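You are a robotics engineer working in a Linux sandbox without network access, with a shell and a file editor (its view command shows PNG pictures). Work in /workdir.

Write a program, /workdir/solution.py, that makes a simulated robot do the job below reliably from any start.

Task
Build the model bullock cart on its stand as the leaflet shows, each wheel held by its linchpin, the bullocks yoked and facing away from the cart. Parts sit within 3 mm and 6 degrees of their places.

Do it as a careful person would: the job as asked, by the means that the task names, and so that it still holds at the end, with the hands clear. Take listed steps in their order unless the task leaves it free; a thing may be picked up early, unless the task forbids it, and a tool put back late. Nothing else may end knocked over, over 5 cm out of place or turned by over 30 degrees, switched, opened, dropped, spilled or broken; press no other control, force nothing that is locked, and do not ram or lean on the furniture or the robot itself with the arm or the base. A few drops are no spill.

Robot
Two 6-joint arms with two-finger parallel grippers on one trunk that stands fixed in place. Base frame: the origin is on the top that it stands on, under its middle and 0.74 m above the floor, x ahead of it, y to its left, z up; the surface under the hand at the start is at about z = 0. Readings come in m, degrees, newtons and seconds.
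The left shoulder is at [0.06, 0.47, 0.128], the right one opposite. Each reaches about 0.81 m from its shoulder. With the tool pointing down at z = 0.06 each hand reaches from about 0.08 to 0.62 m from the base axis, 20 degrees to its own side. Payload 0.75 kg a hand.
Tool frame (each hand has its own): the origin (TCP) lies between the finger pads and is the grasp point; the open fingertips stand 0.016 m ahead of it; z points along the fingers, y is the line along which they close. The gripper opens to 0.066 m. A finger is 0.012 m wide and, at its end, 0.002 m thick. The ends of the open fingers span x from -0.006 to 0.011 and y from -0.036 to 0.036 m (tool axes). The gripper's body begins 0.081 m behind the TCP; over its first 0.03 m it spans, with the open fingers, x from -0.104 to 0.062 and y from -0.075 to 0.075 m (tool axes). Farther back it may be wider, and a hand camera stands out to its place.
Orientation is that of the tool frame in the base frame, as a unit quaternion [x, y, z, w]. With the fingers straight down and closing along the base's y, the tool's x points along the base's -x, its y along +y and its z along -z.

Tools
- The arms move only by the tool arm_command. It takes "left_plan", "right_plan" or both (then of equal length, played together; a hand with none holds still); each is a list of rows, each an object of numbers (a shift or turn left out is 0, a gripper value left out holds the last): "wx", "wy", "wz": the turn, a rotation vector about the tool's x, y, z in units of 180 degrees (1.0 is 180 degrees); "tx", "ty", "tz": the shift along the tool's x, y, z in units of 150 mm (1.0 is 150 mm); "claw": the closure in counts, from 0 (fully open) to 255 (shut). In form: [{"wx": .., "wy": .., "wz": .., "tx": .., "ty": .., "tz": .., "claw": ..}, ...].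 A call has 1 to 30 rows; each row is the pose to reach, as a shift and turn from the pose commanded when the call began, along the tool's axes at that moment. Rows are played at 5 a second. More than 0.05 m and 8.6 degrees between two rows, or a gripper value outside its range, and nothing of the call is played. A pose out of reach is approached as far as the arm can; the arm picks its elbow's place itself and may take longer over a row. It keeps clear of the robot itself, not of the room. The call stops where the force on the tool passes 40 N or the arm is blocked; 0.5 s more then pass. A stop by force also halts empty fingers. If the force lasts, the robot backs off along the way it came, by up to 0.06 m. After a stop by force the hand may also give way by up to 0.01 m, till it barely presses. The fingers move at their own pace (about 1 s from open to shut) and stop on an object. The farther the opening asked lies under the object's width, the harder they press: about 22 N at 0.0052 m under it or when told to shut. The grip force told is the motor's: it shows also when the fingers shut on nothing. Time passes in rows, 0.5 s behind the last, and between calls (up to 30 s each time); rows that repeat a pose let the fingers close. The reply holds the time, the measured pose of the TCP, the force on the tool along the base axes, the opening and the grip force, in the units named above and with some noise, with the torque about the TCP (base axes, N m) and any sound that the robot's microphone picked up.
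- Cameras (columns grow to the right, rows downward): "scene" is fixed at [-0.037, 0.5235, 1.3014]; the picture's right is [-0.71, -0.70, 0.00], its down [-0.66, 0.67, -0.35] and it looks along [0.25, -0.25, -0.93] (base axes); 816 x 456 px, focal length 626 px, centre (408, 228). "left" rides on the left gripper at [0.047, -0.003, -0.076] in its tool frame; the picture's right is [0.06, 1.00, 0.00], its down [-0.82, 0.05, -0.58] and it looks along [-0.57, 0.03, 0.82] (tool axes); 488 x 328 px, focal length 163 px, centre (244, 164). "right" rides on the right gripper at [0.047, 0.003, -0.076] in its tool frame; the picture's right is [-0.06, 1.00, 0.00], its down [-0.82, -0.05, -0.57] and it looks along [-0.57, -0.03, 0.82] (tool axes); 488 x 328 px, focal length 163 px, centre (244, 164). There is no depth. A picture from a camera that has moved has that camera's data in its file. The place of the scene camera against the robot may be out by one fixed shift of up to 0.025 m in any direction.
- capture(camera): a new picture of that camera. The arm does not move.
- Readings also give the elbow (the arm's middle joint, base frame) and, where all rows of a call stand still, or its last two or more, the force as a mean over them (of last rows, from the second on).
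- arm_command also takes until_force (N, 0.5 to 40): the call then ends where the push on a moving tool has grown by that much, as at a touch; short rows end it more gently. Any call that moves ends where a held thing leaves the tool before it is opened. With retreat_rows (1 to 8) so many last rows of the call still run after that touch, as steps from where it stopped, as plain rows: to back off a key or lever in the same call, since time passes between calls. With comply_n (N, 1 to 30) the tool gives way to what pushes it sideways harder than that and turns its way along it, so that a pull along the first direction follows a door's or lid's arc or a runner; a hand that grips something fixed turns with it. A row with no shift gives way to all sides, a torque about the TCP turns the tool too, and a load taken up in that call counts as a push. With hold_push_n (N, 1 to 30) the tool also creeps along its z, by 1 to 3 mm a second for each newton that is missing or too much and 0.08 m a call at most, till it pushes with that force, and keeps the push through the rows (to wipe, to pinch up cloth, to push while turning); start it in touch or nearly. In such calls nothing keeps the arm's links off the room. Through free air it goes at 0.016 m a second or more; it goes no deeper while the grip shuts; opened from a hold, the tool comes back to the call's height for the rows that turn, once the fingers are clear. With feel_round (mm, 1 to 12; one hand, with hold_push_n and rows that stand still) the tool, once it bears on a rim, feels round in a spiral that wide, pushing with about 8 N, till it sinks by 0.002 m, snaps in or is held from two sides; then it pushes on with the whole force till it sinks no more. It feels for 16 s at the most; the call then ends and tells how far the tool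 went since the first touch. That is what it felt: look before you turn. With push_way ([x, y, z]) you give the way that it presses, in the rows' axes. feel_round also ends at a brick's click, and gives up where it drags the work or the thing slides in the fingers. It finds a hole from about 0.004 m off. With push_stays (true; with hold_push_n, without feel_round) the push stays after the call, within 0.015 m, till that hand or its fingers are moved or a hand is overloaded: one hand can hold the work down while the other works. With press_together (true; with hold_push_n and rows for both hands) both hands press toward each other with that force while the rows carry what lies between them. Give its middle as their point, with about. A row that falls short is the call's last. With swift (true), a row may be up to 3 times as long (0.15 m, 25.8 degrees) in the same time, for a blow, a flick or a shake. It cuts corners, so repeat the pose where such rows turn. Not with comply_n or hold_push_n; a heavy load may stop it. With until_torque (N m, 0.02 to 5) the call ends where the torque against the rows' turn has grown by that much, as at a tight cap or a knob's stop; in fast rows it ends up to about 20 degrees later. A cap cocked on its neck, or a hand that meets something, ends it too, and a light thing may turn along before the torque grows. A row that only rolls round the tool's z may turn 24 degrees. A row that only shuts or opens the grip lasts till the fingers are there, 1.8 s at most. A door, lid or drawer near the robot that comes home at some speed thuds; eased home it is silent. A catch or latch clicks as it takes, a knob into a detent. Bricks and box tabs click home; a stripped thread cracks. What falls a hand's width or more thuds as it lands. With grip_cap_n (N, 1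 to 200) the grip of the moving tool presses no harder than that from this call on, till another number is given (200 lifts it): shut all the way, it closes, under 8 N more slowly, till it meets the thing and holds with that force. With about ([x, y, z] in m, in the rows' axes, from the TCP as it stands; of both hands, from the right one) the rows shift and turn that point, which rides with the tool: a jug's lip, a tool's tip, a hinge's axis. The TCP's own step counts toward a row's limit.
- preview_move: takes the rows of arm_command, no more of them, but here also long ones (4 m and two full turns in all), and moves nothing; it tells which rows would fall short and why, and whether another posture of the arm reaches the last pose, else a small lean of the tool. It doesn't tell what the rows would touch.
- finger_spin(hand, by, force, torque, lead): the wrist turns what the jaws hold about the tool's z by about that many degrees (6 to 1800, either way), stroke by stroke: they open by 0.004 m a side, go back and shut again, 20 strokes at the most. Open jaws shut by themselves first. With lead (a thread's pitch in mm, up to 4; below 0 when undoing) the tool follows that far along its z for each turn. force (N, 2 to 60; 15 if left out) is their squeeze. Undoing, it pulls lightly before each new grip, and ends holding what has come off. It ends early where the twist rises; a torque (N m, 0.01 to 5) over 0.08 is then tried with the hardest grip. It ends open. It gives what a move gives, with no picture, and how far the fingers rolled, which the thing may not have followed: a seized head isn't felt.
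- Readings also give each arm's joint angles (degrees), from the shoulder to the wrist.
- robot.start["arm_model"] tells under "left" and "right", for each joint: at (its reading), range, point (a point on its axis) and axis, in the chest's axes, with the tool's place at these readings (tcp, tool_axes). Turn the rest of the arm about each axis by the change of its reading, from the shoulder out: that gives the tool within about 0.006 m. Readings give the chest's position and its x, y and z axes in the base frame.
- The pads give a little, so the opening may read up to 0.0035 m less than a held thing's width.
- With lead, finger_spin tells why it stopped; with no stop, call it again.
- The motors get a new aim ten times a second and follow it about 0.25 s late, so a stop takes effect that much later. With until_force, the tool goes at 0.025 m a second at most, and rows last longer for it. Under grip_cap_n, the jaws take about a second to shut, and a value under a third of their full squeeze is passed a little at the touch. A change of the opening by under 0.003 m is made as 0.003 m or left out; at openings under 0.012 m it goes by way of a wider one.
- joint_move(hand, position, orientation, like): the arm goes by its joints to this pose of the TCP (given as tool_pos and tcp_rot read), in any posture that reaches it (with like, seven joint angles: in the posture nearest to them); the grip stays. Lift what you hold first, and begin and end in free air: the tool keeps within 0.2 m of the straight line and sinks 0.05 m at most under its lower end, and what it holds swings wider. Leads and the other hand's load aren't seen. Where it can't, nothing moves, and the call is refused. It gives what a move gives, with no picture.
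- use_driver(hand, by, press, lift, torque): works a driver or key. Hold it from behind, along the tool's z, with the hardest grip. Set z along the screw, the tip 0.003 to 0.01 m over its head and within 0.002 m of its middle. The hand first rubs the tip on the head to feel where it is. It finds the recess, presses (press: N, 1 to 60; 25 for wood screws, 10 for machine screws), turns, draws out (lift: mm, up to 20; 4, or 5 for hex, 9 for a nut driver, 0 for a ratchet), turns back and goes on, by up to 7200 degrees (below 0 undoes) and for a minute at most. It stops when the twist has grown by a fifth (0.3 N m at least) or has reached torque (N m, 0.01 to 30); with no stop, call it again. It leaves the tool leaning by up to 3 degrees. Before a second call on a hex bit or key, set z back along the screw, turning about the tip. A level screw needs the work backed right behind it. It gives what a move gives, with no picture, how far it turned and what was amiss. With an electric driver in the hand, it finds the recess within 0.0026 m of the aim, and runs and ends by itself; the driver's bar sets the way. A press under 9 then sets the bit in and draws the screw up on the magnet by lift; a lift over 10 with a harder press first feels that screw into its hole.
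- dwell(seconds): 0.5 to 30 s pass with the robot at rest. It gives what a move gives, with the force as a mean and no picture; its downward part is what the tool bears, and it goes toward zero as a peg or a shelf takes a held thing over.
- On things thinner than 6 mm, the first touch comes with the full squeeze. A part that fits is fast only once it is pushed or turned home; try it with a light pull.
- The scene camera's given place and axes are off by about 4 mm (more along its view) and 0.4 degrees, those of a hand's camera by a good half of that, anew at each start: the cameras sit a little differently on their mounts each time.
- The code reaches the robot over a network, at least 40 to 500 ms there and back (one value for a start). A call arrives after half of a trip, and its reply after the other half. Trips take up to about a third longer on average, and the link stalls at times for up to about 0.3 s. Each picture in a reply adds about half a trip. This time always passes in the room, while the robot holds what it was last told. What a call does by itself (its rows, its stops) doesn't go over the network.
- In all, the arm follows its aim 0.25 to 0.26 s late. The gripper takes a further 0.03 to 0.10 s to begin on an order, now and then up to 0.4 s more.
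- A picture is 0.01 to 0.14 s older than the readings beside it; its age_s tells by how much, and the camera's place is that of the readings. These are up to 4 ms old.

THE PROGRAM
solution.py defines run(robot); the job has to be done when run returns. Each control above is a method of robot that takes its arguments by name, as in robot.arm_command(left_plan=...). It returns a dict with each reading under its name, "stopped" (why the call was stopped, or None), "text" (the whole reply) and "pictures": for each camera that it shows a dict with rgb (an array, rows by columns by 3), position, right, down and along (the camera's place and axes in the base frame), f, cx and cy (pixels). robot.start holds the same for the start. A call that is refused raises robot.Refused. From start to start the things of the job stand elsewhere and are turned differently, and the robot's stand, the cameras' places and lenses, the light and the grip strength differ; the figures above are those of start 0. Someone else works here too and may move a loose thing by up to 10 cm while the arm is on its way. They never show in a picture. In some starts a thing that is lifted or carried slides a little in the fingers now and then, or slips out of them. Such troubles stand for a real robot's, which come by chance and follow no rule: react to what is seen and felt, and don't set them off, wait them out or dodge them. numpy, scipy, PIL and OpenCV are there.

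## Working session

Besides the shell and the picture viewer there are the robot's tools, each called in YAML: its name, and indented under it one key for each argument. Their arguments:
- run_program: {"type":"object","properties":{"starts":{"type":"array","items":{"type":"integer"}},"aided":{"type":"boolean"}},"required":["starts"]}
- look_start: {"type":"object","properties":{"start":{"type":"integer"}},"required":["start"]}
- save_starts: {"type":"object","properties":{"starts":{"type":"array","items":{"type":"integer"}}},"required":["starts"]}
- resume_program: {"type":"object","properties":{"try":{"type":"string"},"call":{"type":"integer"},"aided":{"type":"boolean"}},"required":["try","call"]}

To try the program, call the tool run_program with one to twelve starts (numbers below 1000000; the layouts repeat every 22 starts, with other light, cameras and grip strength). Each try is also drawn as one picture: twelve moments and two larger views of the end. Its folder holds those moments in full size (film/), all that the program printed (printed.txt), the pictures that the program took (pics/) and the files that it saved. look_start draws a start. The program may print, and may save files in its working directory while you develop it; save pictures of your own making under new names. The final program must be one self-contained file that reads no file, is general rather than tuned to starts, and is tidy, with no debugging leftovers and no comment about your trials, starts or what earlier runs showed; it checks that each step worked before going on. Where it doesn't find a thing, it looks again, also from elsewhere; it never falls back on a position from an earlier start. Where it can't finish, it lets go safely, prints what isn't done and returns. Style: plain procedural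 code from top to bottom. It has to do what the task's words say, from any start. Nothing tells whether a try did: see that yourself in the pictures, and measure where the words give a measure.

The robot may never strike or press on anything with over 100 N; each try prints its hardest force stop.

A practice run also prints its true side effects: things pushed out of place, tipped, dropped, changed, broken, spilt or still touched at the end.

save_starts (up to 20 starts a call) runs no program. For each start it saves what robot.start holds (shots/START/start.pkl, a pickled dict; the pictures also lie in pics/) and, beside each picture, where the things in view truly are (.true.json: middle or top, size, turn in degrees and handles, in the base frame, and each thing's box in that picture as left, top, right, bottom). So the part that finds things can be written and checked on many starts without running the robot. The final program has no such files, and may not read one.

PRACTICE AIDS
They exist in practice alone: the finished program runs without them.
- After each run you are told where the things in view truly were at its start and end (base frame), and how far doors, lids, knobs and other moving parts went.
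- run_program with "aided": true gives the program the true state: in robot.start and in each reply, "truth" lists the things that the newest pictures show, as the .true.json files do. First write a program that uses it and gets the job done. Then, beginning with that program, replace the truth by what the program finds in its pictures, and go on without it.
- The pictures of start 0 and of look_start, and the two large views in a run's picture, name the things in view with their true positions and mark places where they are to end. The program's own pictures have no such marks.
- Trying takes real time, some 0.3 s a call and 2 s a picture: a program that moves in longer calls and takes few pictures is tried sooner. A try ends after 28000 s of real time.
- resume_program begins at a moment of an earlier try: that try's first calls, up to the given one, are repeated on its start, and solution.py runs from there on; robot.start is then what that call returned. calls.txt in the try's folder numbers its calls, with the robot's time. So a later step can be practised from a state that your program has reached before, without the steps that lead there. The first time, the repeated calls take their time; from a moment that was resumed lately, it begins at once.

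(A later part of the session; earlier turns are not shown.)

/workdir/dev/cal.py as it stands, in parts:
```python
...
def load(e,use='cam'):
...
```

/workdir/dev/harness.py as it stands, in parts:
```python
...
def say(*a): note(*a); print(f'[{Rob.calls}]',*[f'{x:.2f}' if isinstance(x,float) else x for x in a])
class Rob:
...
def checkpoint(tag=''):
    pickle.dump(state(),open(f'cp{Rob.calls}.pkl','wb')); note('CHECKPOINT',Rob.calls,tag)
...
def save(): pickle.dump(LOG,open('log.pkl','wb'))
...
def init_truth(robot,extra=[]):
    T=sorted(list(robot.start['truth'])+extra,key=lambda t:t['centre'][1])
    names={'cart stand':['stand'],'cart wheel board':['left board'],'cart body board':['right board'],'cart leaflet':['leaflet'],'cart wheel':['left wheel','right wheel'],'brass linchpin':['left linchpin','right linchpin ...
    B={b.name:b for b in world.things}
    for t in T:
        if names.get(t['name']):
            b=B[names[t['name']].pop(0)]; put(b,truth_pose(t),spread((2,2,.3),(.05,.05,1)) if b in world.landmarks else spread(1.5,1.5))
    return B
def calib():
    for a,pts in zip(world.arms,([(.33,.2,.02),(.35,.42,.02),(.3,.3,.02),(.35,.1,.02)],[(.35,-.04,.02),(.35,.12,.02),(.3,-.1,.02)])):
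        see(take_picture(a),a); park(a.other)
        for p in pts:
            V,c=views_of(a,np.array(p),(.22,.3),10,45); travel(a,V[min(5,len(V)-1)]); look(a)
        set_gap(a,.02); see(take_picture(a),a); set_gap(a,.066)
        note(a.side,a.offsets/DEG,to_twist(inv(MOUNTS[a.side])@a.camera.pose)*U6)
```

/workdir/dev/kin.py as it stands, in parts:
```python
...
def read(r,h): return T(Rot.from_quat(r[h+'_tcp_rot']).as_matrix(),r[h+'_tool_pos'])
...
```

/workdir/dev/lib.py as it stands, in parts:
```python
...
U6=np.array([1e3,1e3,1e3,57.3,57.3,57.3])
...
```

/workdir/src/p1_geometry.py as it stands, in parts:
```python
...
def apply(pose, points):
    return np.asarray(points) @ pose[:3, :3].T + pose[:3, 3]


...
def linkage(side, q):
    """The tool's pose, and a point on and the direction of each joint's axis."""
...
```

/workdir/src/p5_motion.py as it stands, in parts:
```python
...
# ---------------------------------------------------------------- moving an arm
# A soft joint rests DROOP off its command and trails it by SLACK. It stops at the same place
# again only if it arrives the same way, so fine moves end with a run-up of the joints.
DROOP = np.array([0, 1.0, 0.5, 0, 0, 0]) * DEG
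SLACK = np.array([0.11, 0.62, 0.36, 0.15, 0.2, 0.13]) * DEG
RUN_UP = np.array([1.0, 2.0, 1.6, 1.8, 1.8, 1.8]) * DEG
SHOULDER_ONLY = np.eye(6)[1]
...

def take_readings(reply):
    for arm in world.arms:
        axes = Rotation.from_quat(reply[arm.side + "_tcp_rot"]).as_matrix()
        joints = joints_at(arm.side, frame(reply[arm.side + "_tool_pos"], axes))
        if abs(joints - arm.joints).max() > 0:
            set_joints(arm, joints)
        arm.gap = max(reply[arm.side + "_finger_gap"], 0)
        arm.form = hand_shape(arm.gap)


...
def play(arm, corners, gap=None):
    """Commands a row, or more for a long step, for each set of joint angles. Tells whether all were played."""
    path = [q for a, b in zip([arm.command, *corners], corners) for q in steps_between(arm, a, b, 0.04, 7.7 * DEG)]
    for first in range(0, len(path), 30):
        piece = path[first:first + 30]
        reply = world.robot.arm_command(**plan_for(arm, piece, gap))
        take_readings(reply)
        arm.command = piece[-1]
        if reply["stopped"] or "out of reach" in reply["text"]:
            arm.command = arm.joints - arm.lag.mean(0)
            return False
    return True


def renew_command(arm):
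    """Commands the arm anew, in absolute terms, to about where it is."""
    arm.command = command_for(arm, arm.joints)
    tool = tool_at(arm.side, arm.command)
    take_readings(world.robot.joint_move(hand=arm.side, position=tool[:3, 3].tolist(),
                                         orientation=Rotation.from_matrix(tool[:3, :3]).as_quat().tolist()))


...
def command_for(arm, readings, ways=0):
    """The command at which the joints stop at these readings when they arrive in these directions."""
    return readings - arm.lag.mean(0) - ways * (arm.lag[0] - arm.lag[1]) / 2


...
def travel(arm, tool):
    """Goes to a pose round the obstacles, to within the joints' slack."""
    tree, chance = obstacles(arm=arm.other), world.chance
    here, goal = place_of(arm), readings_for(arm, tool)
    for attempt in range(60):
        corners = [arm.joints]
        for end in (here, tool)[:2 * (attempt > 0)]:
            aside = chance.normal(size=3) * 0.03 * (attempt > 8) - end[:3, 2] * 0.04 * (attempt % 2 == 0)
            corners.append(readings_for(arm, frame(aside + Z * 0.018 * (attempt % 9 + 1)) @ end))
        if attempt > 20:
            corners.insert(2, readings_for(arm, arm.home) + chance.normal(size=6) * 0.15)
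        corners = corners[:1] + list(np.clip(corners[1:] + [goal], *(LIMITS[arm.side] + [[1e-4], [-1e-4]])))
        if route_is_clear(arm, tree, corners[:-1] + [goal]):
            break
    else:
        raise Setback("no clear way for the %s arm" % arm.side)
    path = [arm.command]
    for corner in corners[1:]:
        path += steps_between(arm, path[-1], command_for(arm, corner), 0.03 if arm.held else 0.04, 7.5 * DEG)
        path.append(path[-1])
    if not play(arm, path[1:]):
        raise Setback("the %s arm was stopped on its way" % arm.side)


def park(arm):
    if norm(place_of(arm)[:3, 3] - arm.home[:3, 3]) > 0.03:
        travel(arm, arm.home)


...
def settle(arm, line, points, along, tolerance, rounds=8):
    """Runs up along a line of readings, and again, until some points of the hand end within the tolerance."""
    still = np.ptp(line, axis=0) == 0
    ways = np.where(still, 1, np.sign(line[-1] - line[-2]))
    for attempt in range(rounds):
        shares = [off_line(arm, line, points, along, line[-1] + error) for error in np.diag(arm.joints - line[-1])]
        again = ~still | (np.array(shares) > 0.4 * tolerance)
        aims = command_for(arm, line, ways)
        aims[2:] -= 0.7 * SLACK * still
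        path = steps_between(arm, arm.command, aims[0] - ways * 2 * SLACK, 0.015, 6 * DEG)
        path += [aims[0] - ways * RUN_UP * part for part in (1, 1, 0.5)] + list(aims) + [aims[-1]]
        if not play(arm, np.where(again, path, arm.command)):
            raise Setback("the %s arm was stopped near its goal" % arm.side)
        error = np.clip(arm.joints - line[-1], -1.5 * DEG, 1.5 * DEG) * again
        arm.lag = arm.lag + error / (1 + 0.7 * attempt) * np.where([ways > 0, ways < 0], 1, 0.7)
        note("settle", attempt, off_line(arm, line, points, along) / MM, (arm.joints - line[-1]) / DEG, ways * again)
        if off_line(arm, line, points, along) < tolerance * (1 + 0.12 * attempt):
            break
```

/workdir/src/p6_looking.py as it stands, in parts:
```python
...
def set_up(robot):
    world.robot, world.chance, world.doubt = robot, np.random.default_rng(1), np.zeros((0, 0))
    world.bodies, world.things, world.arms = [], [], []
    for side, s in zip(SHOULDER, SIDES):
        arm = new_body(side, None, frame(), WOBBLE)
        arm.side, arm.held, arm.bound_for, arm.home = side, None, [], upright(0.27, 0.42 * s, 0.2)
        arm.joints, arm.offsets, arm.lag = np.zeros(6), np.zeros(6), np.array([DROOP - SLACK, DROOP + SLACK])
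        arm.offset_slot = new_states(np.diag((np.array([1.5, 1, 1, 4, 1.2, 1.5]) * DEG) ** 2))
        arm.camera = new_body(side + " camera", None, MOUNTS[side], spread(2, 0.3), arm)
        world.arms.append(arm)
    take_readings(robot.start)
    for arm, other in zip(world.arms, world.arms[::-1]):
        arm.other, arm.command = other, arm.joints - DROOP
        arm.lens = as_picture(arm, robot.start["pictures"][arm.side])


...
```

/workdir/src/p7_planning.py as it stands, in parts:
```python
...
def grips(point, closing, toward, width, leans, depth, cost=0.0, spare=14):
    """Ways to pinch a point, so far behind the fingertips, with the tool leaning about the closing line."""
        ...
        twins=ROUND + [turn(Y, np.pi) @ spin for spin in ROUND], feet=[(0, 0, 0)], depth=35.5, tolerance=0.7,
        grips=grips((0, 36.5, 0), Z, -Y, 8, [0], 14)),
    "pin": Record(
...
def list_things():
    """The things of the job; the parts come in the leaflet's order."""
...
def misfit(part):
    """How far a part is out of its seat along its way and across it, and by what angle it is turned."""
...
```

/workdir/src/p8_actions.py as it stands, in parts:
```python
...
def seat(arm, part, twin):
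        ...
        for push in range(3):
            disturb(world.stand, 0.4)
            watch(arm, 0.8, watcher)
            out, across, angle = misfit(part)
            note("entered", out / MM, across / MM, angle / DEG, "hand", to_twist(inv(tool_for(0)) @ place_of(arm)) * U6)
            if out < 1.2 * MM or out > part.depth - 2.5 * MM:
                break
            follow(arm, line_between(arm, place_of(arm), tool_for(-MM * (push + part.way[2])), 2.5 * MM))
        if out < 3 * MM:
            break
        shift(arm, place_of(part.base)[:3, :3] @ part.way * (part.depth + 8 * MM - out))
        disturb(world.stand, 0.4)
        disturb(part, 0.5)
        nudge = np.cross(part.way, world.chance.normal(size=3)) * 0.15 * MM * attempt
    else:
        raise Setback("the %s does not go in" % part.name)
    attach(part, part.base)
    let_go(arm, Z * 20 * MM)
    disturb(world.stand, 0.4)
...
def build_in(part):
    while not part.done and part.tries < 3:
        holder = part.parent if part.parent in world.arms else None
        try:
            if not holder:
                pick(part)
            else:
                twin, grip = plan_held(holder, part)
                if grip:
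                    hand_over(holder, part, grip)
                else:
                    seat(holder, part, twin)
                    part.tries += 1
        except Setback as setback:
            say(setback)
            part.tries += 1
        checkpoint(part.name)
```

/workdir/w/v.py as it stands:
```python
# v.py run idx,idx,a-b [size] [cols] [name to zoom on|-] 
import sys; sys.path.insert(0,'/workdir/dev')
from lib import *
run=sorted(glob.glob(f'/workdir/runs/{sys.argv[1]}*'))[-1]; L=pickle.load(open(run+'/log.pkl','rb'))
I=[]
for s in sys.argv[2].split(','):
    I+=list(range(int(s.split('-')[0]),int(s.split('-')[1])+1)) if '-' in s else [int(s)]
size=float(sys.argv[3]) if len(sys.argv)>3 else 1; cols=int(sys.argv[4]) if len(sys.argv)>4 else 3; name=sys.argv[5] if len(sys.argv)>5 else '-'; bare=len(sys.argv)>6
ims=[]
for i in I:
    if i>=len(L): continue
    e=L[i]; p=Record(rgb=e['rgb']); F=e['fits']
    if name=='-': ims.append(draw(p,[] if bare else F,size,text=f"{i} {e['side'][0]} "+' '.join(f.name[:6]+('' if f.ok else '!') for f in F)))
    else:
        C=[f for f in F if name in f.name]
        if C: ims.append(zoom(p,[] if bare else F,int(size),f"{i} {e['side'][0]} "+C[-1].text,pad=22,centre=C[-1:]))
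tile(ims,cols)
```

```bash
cd /workdir; cat > w/q2.py <<'E'
import sys; sys.path.insert(0,'/workdir/dev')
from lib import *
np.set_printoptions(precision=3)
def feats(side,q,back):
    tool,P,A=linkage(side,q); hand=tool[:3,3]-back*tool[:3,2]
    pts=[P[2],hand]
    F=np.zeros((6,len(pts)))
    for k,(p,j) in enumerate(zip(pts,(2,6))):
        F[:j,k]=(np.cross(p-P[:j],-Z)*A[:j]).sum(1)
    return F
d=[x for run in('016_start0','016_start1') for x in pickle.load(open(f'/workdir/runs/{run}/D.pkl','rb')) if abs(x[3]).sum()]
E=np.array([(x[2]-x[1])/DEG for x in d]); W=np.array([x[3] for x in d])
for back in(.08,.12,.16):
  F=np.array([feats(x[0],x[2],back) for x in d]); print(back)
  for j in range(6):
    A=np.c_[F[:,j],-W[:,j],-W[:,j]*abs(F[:,j,1])]
    c=np.linalg.lstsq(A,E[:,j],rcond=1e-3)[0]
    print('  j',j+1,c,'res %.3f'%(E[:,j]-A@c).std(), 'lever',F[:,j,1].min().round(2),F[:,j,1].max().round(2))
F=np.array([feats(x[0],x[2],.12) for x in d])
for j in range(6):
    A=np.c_[F[:,j],-W[:,j],-W[:,j]*abs(F[:,j,1])]; c=np.linalg.lstsq(A,E[:,j],rcond=1e-3)[0]; r=E[:,j]-A@c
    print(j+1,'pair corr',np.corrcoef(r[::2],r[1::2])[0,1].round(2),'half sum sd',((r[::2]+r[1::2])/2).std().round(3),'half diff sd',((r[::2]-r[1::2])/2).std().round(3))
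E
python3 w/q2.py
```

```text
0.08
  j 1 [0.    0.    0.125 0.   ] res 0.194 lever 0.0 0.0
  j 2 [1.136 1.964 0.012 1.708] res 0.152 lever 0.1 0.54
  j 3 [0.    1.455 0.354 0.159] res 0.216 lever 0.18 0.39
  j 4 [0.    3.512 0.134 0.821] res 0.186 lever -0.09 0.1
  j 5 [0.    1.613 0.191 0.287] res 0.175 lever -0.09 0.07
  j 6 [0.    0.    0.184 0.   ] res 0.257 lever -0.0 0.0
0.12
  j 1 [0.    0.    0.125 0.   ] res 0.194 lever 0.0 0.0
  j 2 [1.041 1.968 0.006 1.714] res 0.146 lever 0.09 0.54
  j 3 [0.    1.456 0.342 0.197] res 0.214 lever 0.21 0.36
  j 4 [0.    5.275 0.134 1.233] res 0.186 lever -0.06 0.07
  j 5 [0.    2.423 0.191 0.432] res 0.175 lever -0.06 0.05
  j 6 [0.    0.    0.184 0.   ] res 0.257 lever -0.0 0.0
0.16
  j 1 [0.    0.    0.125 0.   ] res 0.194 lever 0.0 0.0
  j 2 [0.958 1.965 0.015 1.673] res 0.148 lever 0.07 0.54
  j 3 [0.    1.452 0.342 0.193] res 0.213 lever 0.24 0.33
  j 4 [ 0.    10.589  0.134  2.476] res 0.186 lever -0.03 0.03
  j 5 [0.    4.864 0.191 0.866] res 0.175 lever -0.03 0.02
  j 6 [0.    0.    0.184 0.   ] res 0.257 lever -0.0 0.0
1 pair corr 0.36 half sum sd 0.16 half diff sd 0.11
2 pair corr -0.12 half sum sd 0.097 half diff sd 0.109
3 pair corr -0.04 half sum sd 0.148 half diff sd 0.154
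4 pair corr 0.48 half sum sd 0.16 half diff sd 0.095
5 pair corr 0.03 half sum sd 0.125 half diff sd 0.122
6 pair corr 0.38 half sum sd 0.211 half diff sd 0.145
```

```bash
cd /workdir; cat >> w/q2.py <<'E'
np.set_printoptions(precision=1)
for j in(0,3,5):
    A=np.c_[F[:,j],-W[:,j],-W[:,j]*abs(F[:,j,1])]; c=np.linalg.lstsq(A,E[:,j],rcond=1e-3)[0]; r=E[:,j]-A@c
    h=(r[::2]+r[1::2])/2; print(j+1,h[60:90]); print(np.round([x[1][j]/DEG for x in d[120:180:2]]).astype(int))
    print('   autocorr',np.corrcoef(h[1:],h[:-1])[0,1])
E
python3 w/q2.py | tail -9
```

```text
1 [ 0.   0.2 -0.   0.1  0.3  0.   0.1  0.  -0.3  0.   0.  -0.1 -0.1  0.1 -0.  -0.  -0.2 -0.  -0.  -0.  -0.1  0.3 -0.  -0.2 -0.1 -1.1 -0.2 -0.2 -0.2 -0.3]
[-46 -28 -44  31   4 -53  50 -38 -42  -5 -23 -53 -60  12 -12 -60  52 -40 -33  20 -47  -2 -69  -5 -55  43  50 -12 -30   9]
   autocorr 0.18962663940512262
4 [-0.1 -0.  -0.   0.1 -0.   0.   0.1 -0.1  0.6  0.   0.2  0.1 -0.   0.   0.1  0.1 -0.   0.1  0.  -0.   0.1 -0.1  0.1  0.  -0.   0.7  0.1 -0.   0.  -0. ]
[ 10  41   0 -30   9   5 -32 -29  -3  33   1 -11  10  -3   5  20 -17  16 -30  -8   1 -20  23  -5 -19 -19 -59   1  -3  28]
   autocorr 0.03811622394955686
6 [-0.   0.3 -0.  -0.   0.1 -0.   0.1  0.  -0.4 -0.2  0.1  0.2  0.1  0.2 -0.1 -0.  -0.3  0.1  0.1  0.1 -0.1  0.4 -0.1 -0.2 -0.2 -1.1 -0.1 -0.2 -0.1 -0.2]
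[ -68  139  -64  117  154  130  125 -120   91  115  128  144  -56  -87 -166   12   80    1  153  -83  118 -106  118   -6  -12    9  -61 -138   -9 -143]
   autocorr 0.07820488219885775
```

```bash
cd /workdir; python3 - <<'E'
p='/workdir/src/p5_motion.py'; s=open(p).read()
a=s.index('# A soft joint rests DROOP'); b=s.index('RUN_UP =')
s=s[:a]+'''# A soft joint droops under its load and trails its command by some slack. It stops at the same
# place again only if it arrives the same way, so fine moves end with a run-up of the joints.

'''+s[b:]
s=s.replace('''def take_readings(reply):''','''def softness(arm, q):
    """Each joint's droop and slack in this posture, from the levers of the hand and the elbow."""
    tool, points, directions = linkage(arm.side, q)
    levers = (np.cross(apply(tool, -0.12 * Z) - points, -Z) * directions).sum(1)
    elbow = np.cross(points[2] - points[1], -Z) @ directions[1]
    droop = levers * (0, 1.97, 1.46, 5.3, 2.4, 0) + 1.04 * elbow * SHOULDER_ONLY
    slack = abs(levers) * (0, 1.72, 0.2, 1.2, 0.4, 0) + (0.125, 0.01, 0.34, 0.134, 0.19, 0.18)
    return droop * DEG, slack * DEG


def take_readings(reply):''')
s=s.replace('''            arm.command = arm.joints - arm.lag.mean(0)
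''','''            arm.command = command_for(arm, arm.joints)
''')
s=s.replace('''    return readings - arm.lag.mean(0) - ways * (arm.lag[0] - arm.lag[1]) / 2''','''    droop, slack = softness(arm, np.reshape(readings, (-1, 6))[-1])
    return readings - droop - arm.lag.mean(0) + ways * (slack + (arm.lag[1] - arm.lag[0]) / 2)''')
s=s.replace('''    still = np.ptp(line, axis=0) == 0
''','''    still, slack = np.ptp(line, axis=0) == 0, softness(arm, line[-1])[1]
''').replace('0.7 * SLACK * still','0.7 * slack * still').replace('ways * 2 * SLACK','ways * 2 * slack')
s=s.replace('''    path = [arm.command]
    for corner in corners[1:]:''','''    arm.lag = arm.lag * np.exp(-abs(goal - arm.joints).max() / (25 * DEG))
    path = [arm.command]
    for corner in corners[1:]:''')
open(p,'w').write(s)
p='/workdir/src/p6_looking.py'; s=open(p).read()
s=s.replace('np.array([DROOP - SLACK, DROOP + SLACK])','np.zeros((2, 6))').replace('''        arm.other, arm.command = other, arm.joints - DROOP
''','''        arm.other = other
        renew_command(arm)
''')
open(p,'w').write(s)
p='/workdir/src/p7_planning.py'; s=open(p).read()
s=s.replace('grips((0, 36.5, 0), Z, -Y, 8, [0], 14)','grips((0, 36.5, 0), Z, -Y, 8, [0], 23.5)')
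open(p,'w').write(s)
p='/workdir/src/p8_actions.py'; s=open(p).read()
s=s.replace('''        if out < 3 * MM:
            break
        shift''','''        if out < 3 * MM or part.way[1] and out < 19 * MM:
            break
        shift''')
open(p,'w').write(s)
E
cat > solution.py <<'E'
import sys; sys.path.insert(0,'/workdir/dev')
from harness import *
def run(robot):
  try:
    robot=Rob(robot); set_up(robot); list_things()
    B=init_truth(robot,[dict(name='green peg doll',centre=[.182,.403,.021],yaw=0,tilt=0)]); calib(); checkpoint('calibrated')
    for p in world.parts:
        t=time.process_time(); p.tries=0; build_in(p); say(p.name,p.done,p.tries,np.array(misfit(p))*U6[1:4],time.process_time()-t)
        if p.parent in world.arms or (p.name=='bed' and not p.done): break
        if p.name=='bed': world.landmarks.append(p)
    for a in world.arms: park(a)
  finally: save()
E
sed -i 's/while not part.done and part.tries < 3:/while not part.done and part.tries < 1:/' src/p8_actions.py
```

```text
(no output)
```

run_program:
  starts: [0]
  aided: true

```text
start 0: the program ran to its end; ended at 531 s after 290 calls; force stops 0; side effects: none; picture: runs/017_start0/film.png
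truly, at the start (base frame, m): cart stand middle [0.328, 0.199, 0.04], turned -86.0 degrees; cart wheel middle [0.405, 0.525, 0.044], turned 0.0 degrees; brass linchpin middle [0.191, 0.578, 0.006], turned 168.0 degrees; cart side rail middle [0.416, -0.087, 0.026], turned -91.0 degrees; cart wheel middle [0.405, 0.45, 0.044], turned 0.0 degrees; brass linchpin middle [0.265, 0.47, 0.023], turned -90.0 degrees; cart side rail middle [0.415, -0.142, 0.026], turned -91.0 degrees; white toy bullock middle [0.394, 0.37, 0.047], turned -90.0 degrees; black toy bullock middle [0.417, -0.027, 0.047], turned -91.0 degrees; cart bed middle [0.354, 0.04, 0.035], turned -91.0 degrees; cart yoke middle [0.266, -0.088, 0.027], turned -91.0 degrees; cart body board middle [0.347, -0.04, 0.011], turned -91.0 degrees; cart leaflet middle [0.607, 0.179, 0.133], turned -91.0 degrees; green cloth middle [0.388, -0.278, 0.024], its own corners [[0.387, -0.268, 0.001], [0.304, -0.326, 0.002], [0.439, -0.246, 0.033], [0.515, -0.295, 0.001]], 17% lying open; cart wheel board middle [0.345, 0.45, 0.007], turned -90.0 degrees; yellow plug middle [0.259, -0.392, 0.02], turned -90.0 degrees
truly, at the end (base frame, m): cart stand middle [0.328, 0.199, 0.04], turned -86.0 degrees; cart wheel middle [0.39, 0.248, 0.057], turned -177.0 degrees; brass linchpin middle [0.387, 0.263, 0.068], turned 167.0 degrees; cart side rail middle [0.416, -0.087, 0.026], turned -91.0 degrees; cart wheel middle [0.396, 0.159, 0.057], turned -176.0 degrees; brass linchpin middle [0.396, 0.144, 0.068], turned -162.0 degrees; cart side rail middle [0.415, -0.142, 0.026], turned -91.0 degrees; white toy bullock middle [0.243, 0.225, 0.051], turned -86.0 degrees; black toy bullock middle [0.248, 0.161, 0.051],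 turned -86.0 degrees; cart bed middle [0.354, 0.04, 0.035], turned -91.0 degrees; cart yoke middle [0.266, -0.088, 0.027], turned -91.0 degrees; green peg doll middle [0.183, 0.403, 0.021], turned -133.0 degrees; yellow plug middle [0.259, -0.434, 0.02], turned -90.0 degrees; yellow plug middle [0.259, -0.392, 0.02], turned -90.0 degrees; green plug middle [0.259, -0.476, 0.02], turned -90.0 degrees; green plug middle [0.259, -0.518, 0.02], turned -90.0 degrees
[59] left wheel True 1 [0.42 0.85 0.53] 3.02
[87] right wheel True 1 [0.43 0.66 1.09] 2.27
[111] left linchpin True 1 [0.1  1.   1.53] 2.75
[188] right linchpin False 1 [0.64 2.99 0.79] 10.16
[226] white bullock True 1 [-0.13  0.54  0.81] 3.69
[278] black bullock True 1 [-0.31  0.28  0.81] 5.07
[288] no way to take the bed
[288] bed False 1 [-45.53 160.66   5.4 ] 0.66
```

```bash
cd /workdir; grep -v "settle\| pic.*x[0-9]* $\|CHECKPOINT" runs/017_start0/notes.txt | cut -c1-150
```

```text
[15] left [-1.89  0.58 -0.61  4.31  0.02  0.88] [-3.39  1.16 -1.25 -0.14  0.1   0.05]
[26] right [-0.38 -0.4   0.41  0.97  0.41  0.85] [ 0.86 -1.15  0.98 -0.06 -0.07  0.19]
[29] plan left wheel left 1 0 0.72 0.87 0.87 0
[37] at grip [-0.36 -0.26 -0.12 -0.17 -0.01 -0.  ]
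[38] gap 4.60 8.00
[40] lifted [-0.36 -0.08  0.01  0.04 -0.07  0.12] 4.60
[40] seat left 0.15
[45] aim 7.98 [53.43  8.2   0.48]
[48] aim 0.51 [38.98  0.5   0.1 ]
[51] entered 22.44 0.39 0.16 hand [ -0.14 -22.5    0.39  -0.11  -0.08   0.11]
[54] entered -0.08 0.53 0.30 hand [-0.54  0.08  0.43  0.04  0.39  0.29]
[59] released [0.42 0.85 0.53]
[59] left wheel True 1 [0.42 0.85 0.53] 3.02
[62] plan right wheel left 0 24 0.72 0.85 0.85 0
[71] at grip [ 0.01  0.22  0.19  0.21  0.49 -0.4 ]
[72] gap 4.60 8.00
[74] lifted [ 0.06  0.01  0.69  0.07  0.64 -0.09] 4.60
[74] seat left 0.18
[77]  pic33 l left board n61 s0.43 c0.90 x14 REJECT
[77] aim 6.05 [51.19  6.06  0.74]
[79] aim 0.58 [38.9   0.59  0.28]
[81] entered 23.17 1.05 0.67 hand [ 1.04 22.9  -0.12 -0.58  0.02 -0.33]
[83] entered -0.22 0.68 0.41 hand [-0.06 -0.3   0.65 -0.11 -0.18  0.39]
[87] released [0.43 0.66 1.09]
[87] right wheel True 1 [0.43 0.66 1.09] 2.27
[90] plan left linchpin left 2 5 0.55 1.12 1.12 0
[97] at grip [-0.55  0.29 -0.29  0.    0.22 -0.11]
[98] gap 10.80 11.50
[100] lifted [-0.56 -0.2   0.06 -0.88  0.34 -0.24] 10.80
[100] seat left 0.45
[103] aim 1.70 [23.62  0.35  1.29]
[105] aim 0.32 [17.28  0.7   0.78]
[107] entered 0.10 0.64 0.57 hand [-0.28 -0.38 -0.26 -0.06 -0.57 -0.06]
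[111] released [0.1  1.   1.53]
[111] left linchpin True 1 [0.1  1.   1.53] 2.75
[114] plan right linchpin left 19 13 1.66 7.64 7.64 2
[123] at grip [-0.19 -0.24  0.35  0.29 -0.07 -0.42]
[124] gap 36.00 37.00
[126] lifted [-0.14  0.11  0.54 -0.27 -0.01 -0.81] 36.00
[126] held inf 5.98 (np.int64(17), np.int64(14))
[140] at grip [ 0.13  0.7  -0.71  0.31 -0.09 -0.23]
[141] gap 4.80 5.50
[145] passed [ 1.77  0.31 -0.89  0.78 -0.53  1.76] 4.80
[145] held inf 2.93 (np.int64(4), np.int64(19))
[156] at grip [ 0.62  0.73 -0.05  0.02  0.05 -0.26]
[157] gap 10.80 11.50
[161] passed [ 0.34  0.01 -0.5  -0.61 -3.5  -0.59] 10.80
[161] seat left 0.33
[168] aim 5.06 [33.31  0.95  1.68]
[173]  pic70 r right linchpin not in view
[173]  pic70 r right linchpin not in view
[173]  pic70 r right linchpin not in view
[173] aim 0.60 [17.44  1.3   1.01]
[180]  pic72 r right linchpin not in view
[180]  pic72 r right linchpin not in view
[180]  pic72 r right linchpin not in view
[180] aim 0.14 [17.5   0.78  0.9 ]
[183]  pic74 r right linchpin not in view
[183]  pic74 r right linchpin not in view
[183]  pic74 r right linchpin not in view
[183] entered 0.52 0.89 0.37 hand [ 0.58  0.7  -0.22 -0.07  0.35 -0.14]
[188]  pic76 r right linchpin not in view
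[188]  pic76 r right linchpin not in view
[188]  pic76 r right linchpin not in view
[188] released [0.64 2.99 0.79]
[188] right linchpin False 1 [0.64 2.99 0.79] 10.16
[191] plan white bullock left 9 0 0.16 0.18 0.18 0
[201] at grip [-0.09  0.43 -0.12 -0.05 -0.07 -0.39]
[202] gap 22.60 25.50
[204] lifted [-0.28 -0.19  0.54 -1.66 -0.96 -0.05] 22.60
[204] seat left 0.03
[209] aim 6.76 [27.76  0.53  0.3 ]
[213] aim 0.52 [12.34  1.39  1.17]
[218] aim 0.19 [11.31  0.86  0.81]
[221] entered -0.10 0.65 0.43 hand [-0.3  -0.64  0.26  0.04  0.42  0.05]
[226] released [-0.13  0.54  0.81]
[226] white bullock True 1 [-0.13  0.54  0.81] 3.69
[229] plan black bullock left 13 0 0.59 1.10 1.10 0
[237] at grip [-0.49  0.16 -0.13 -0.08 -0.17  0.  ]
[238] gap 22.60 25.50
[240]  pic97 l black bullock n139 s0.34 c0.39 x1 REJECT
[240]  pic97 l black bullock n128 s0.31 c0.35 x1 REJECT
[240]  pic97 l black bullock n157 s0.40 c0.48 x2 REJECT
[240] lifted [-0.25  0.15  0.09 -0.07 -0.17 -0.  ] 21.80
[240] seat left 0.51
[242]  pic98 l black bullock n131 s0.35 c0.53 x4 REJECT
[242]  pic98 l black bullock n150 s0.39 c0.57 x3 REJECT
[242]  pic98 l black bullock n134 s0.34 c0.53 x1 REJECT
[244]  pic99 l black bullock n137 s0.36 c0.53 x4 REJECT
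[244]  pic99 l black bullock n136 s0.35 c0.51 x1 REJECT
[244]  pic99 l black bullock n149 s0.40 c0.54 x0 REJECT
[245]  pic100 r black bullock n148 s0.44 c0.55 x1 REJECT
[245]  pic100 r black bullock n159 s0.45 c0.58 x1 REJECT
[245] aim 1.78 [18.84  2.68  3.27]
[248] aim 2.15 [11.65  0.9   3.14]
[252] aim 0.65 [11.08  0.71  0.23]
[258] aim 0.96 [13.15  0.86  0.48]
[264] aim 0.63 [11.79  0.8   0.47]
[273] entered -0.78 0.59 1.65 hand [ 0.15 -1.34  1.23 -0.68  1.07  1.06]
[278] released [-0.31  0.28  0.81]
[278] black bullock True 1 [-0.31  0.28  0.81] 5.07
[288] no way to take the bed
[288] bed False 1 [-45.53 160.66   5.4 ] 0.66
```

View /workdir/runs/017_start0/film.png

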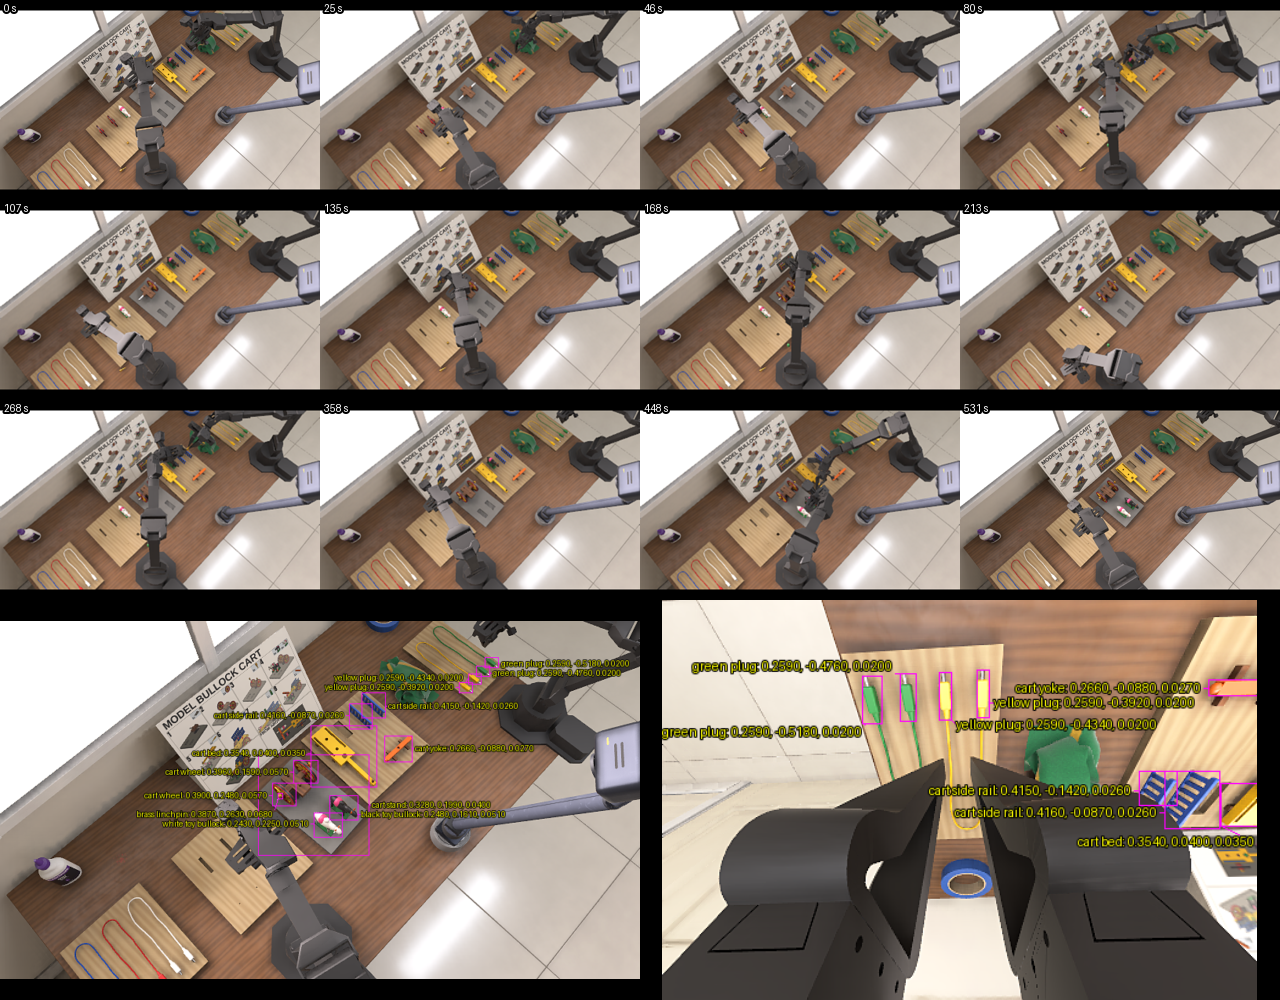

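```bash
cd /workdir; python3 w/v.py 017 94-108 330 5 bullock; cp w/a.png w/b.png; python3 w/v.py 017 38-50,54-57,62-75 250 8 pin
```

```text
(no output)
```

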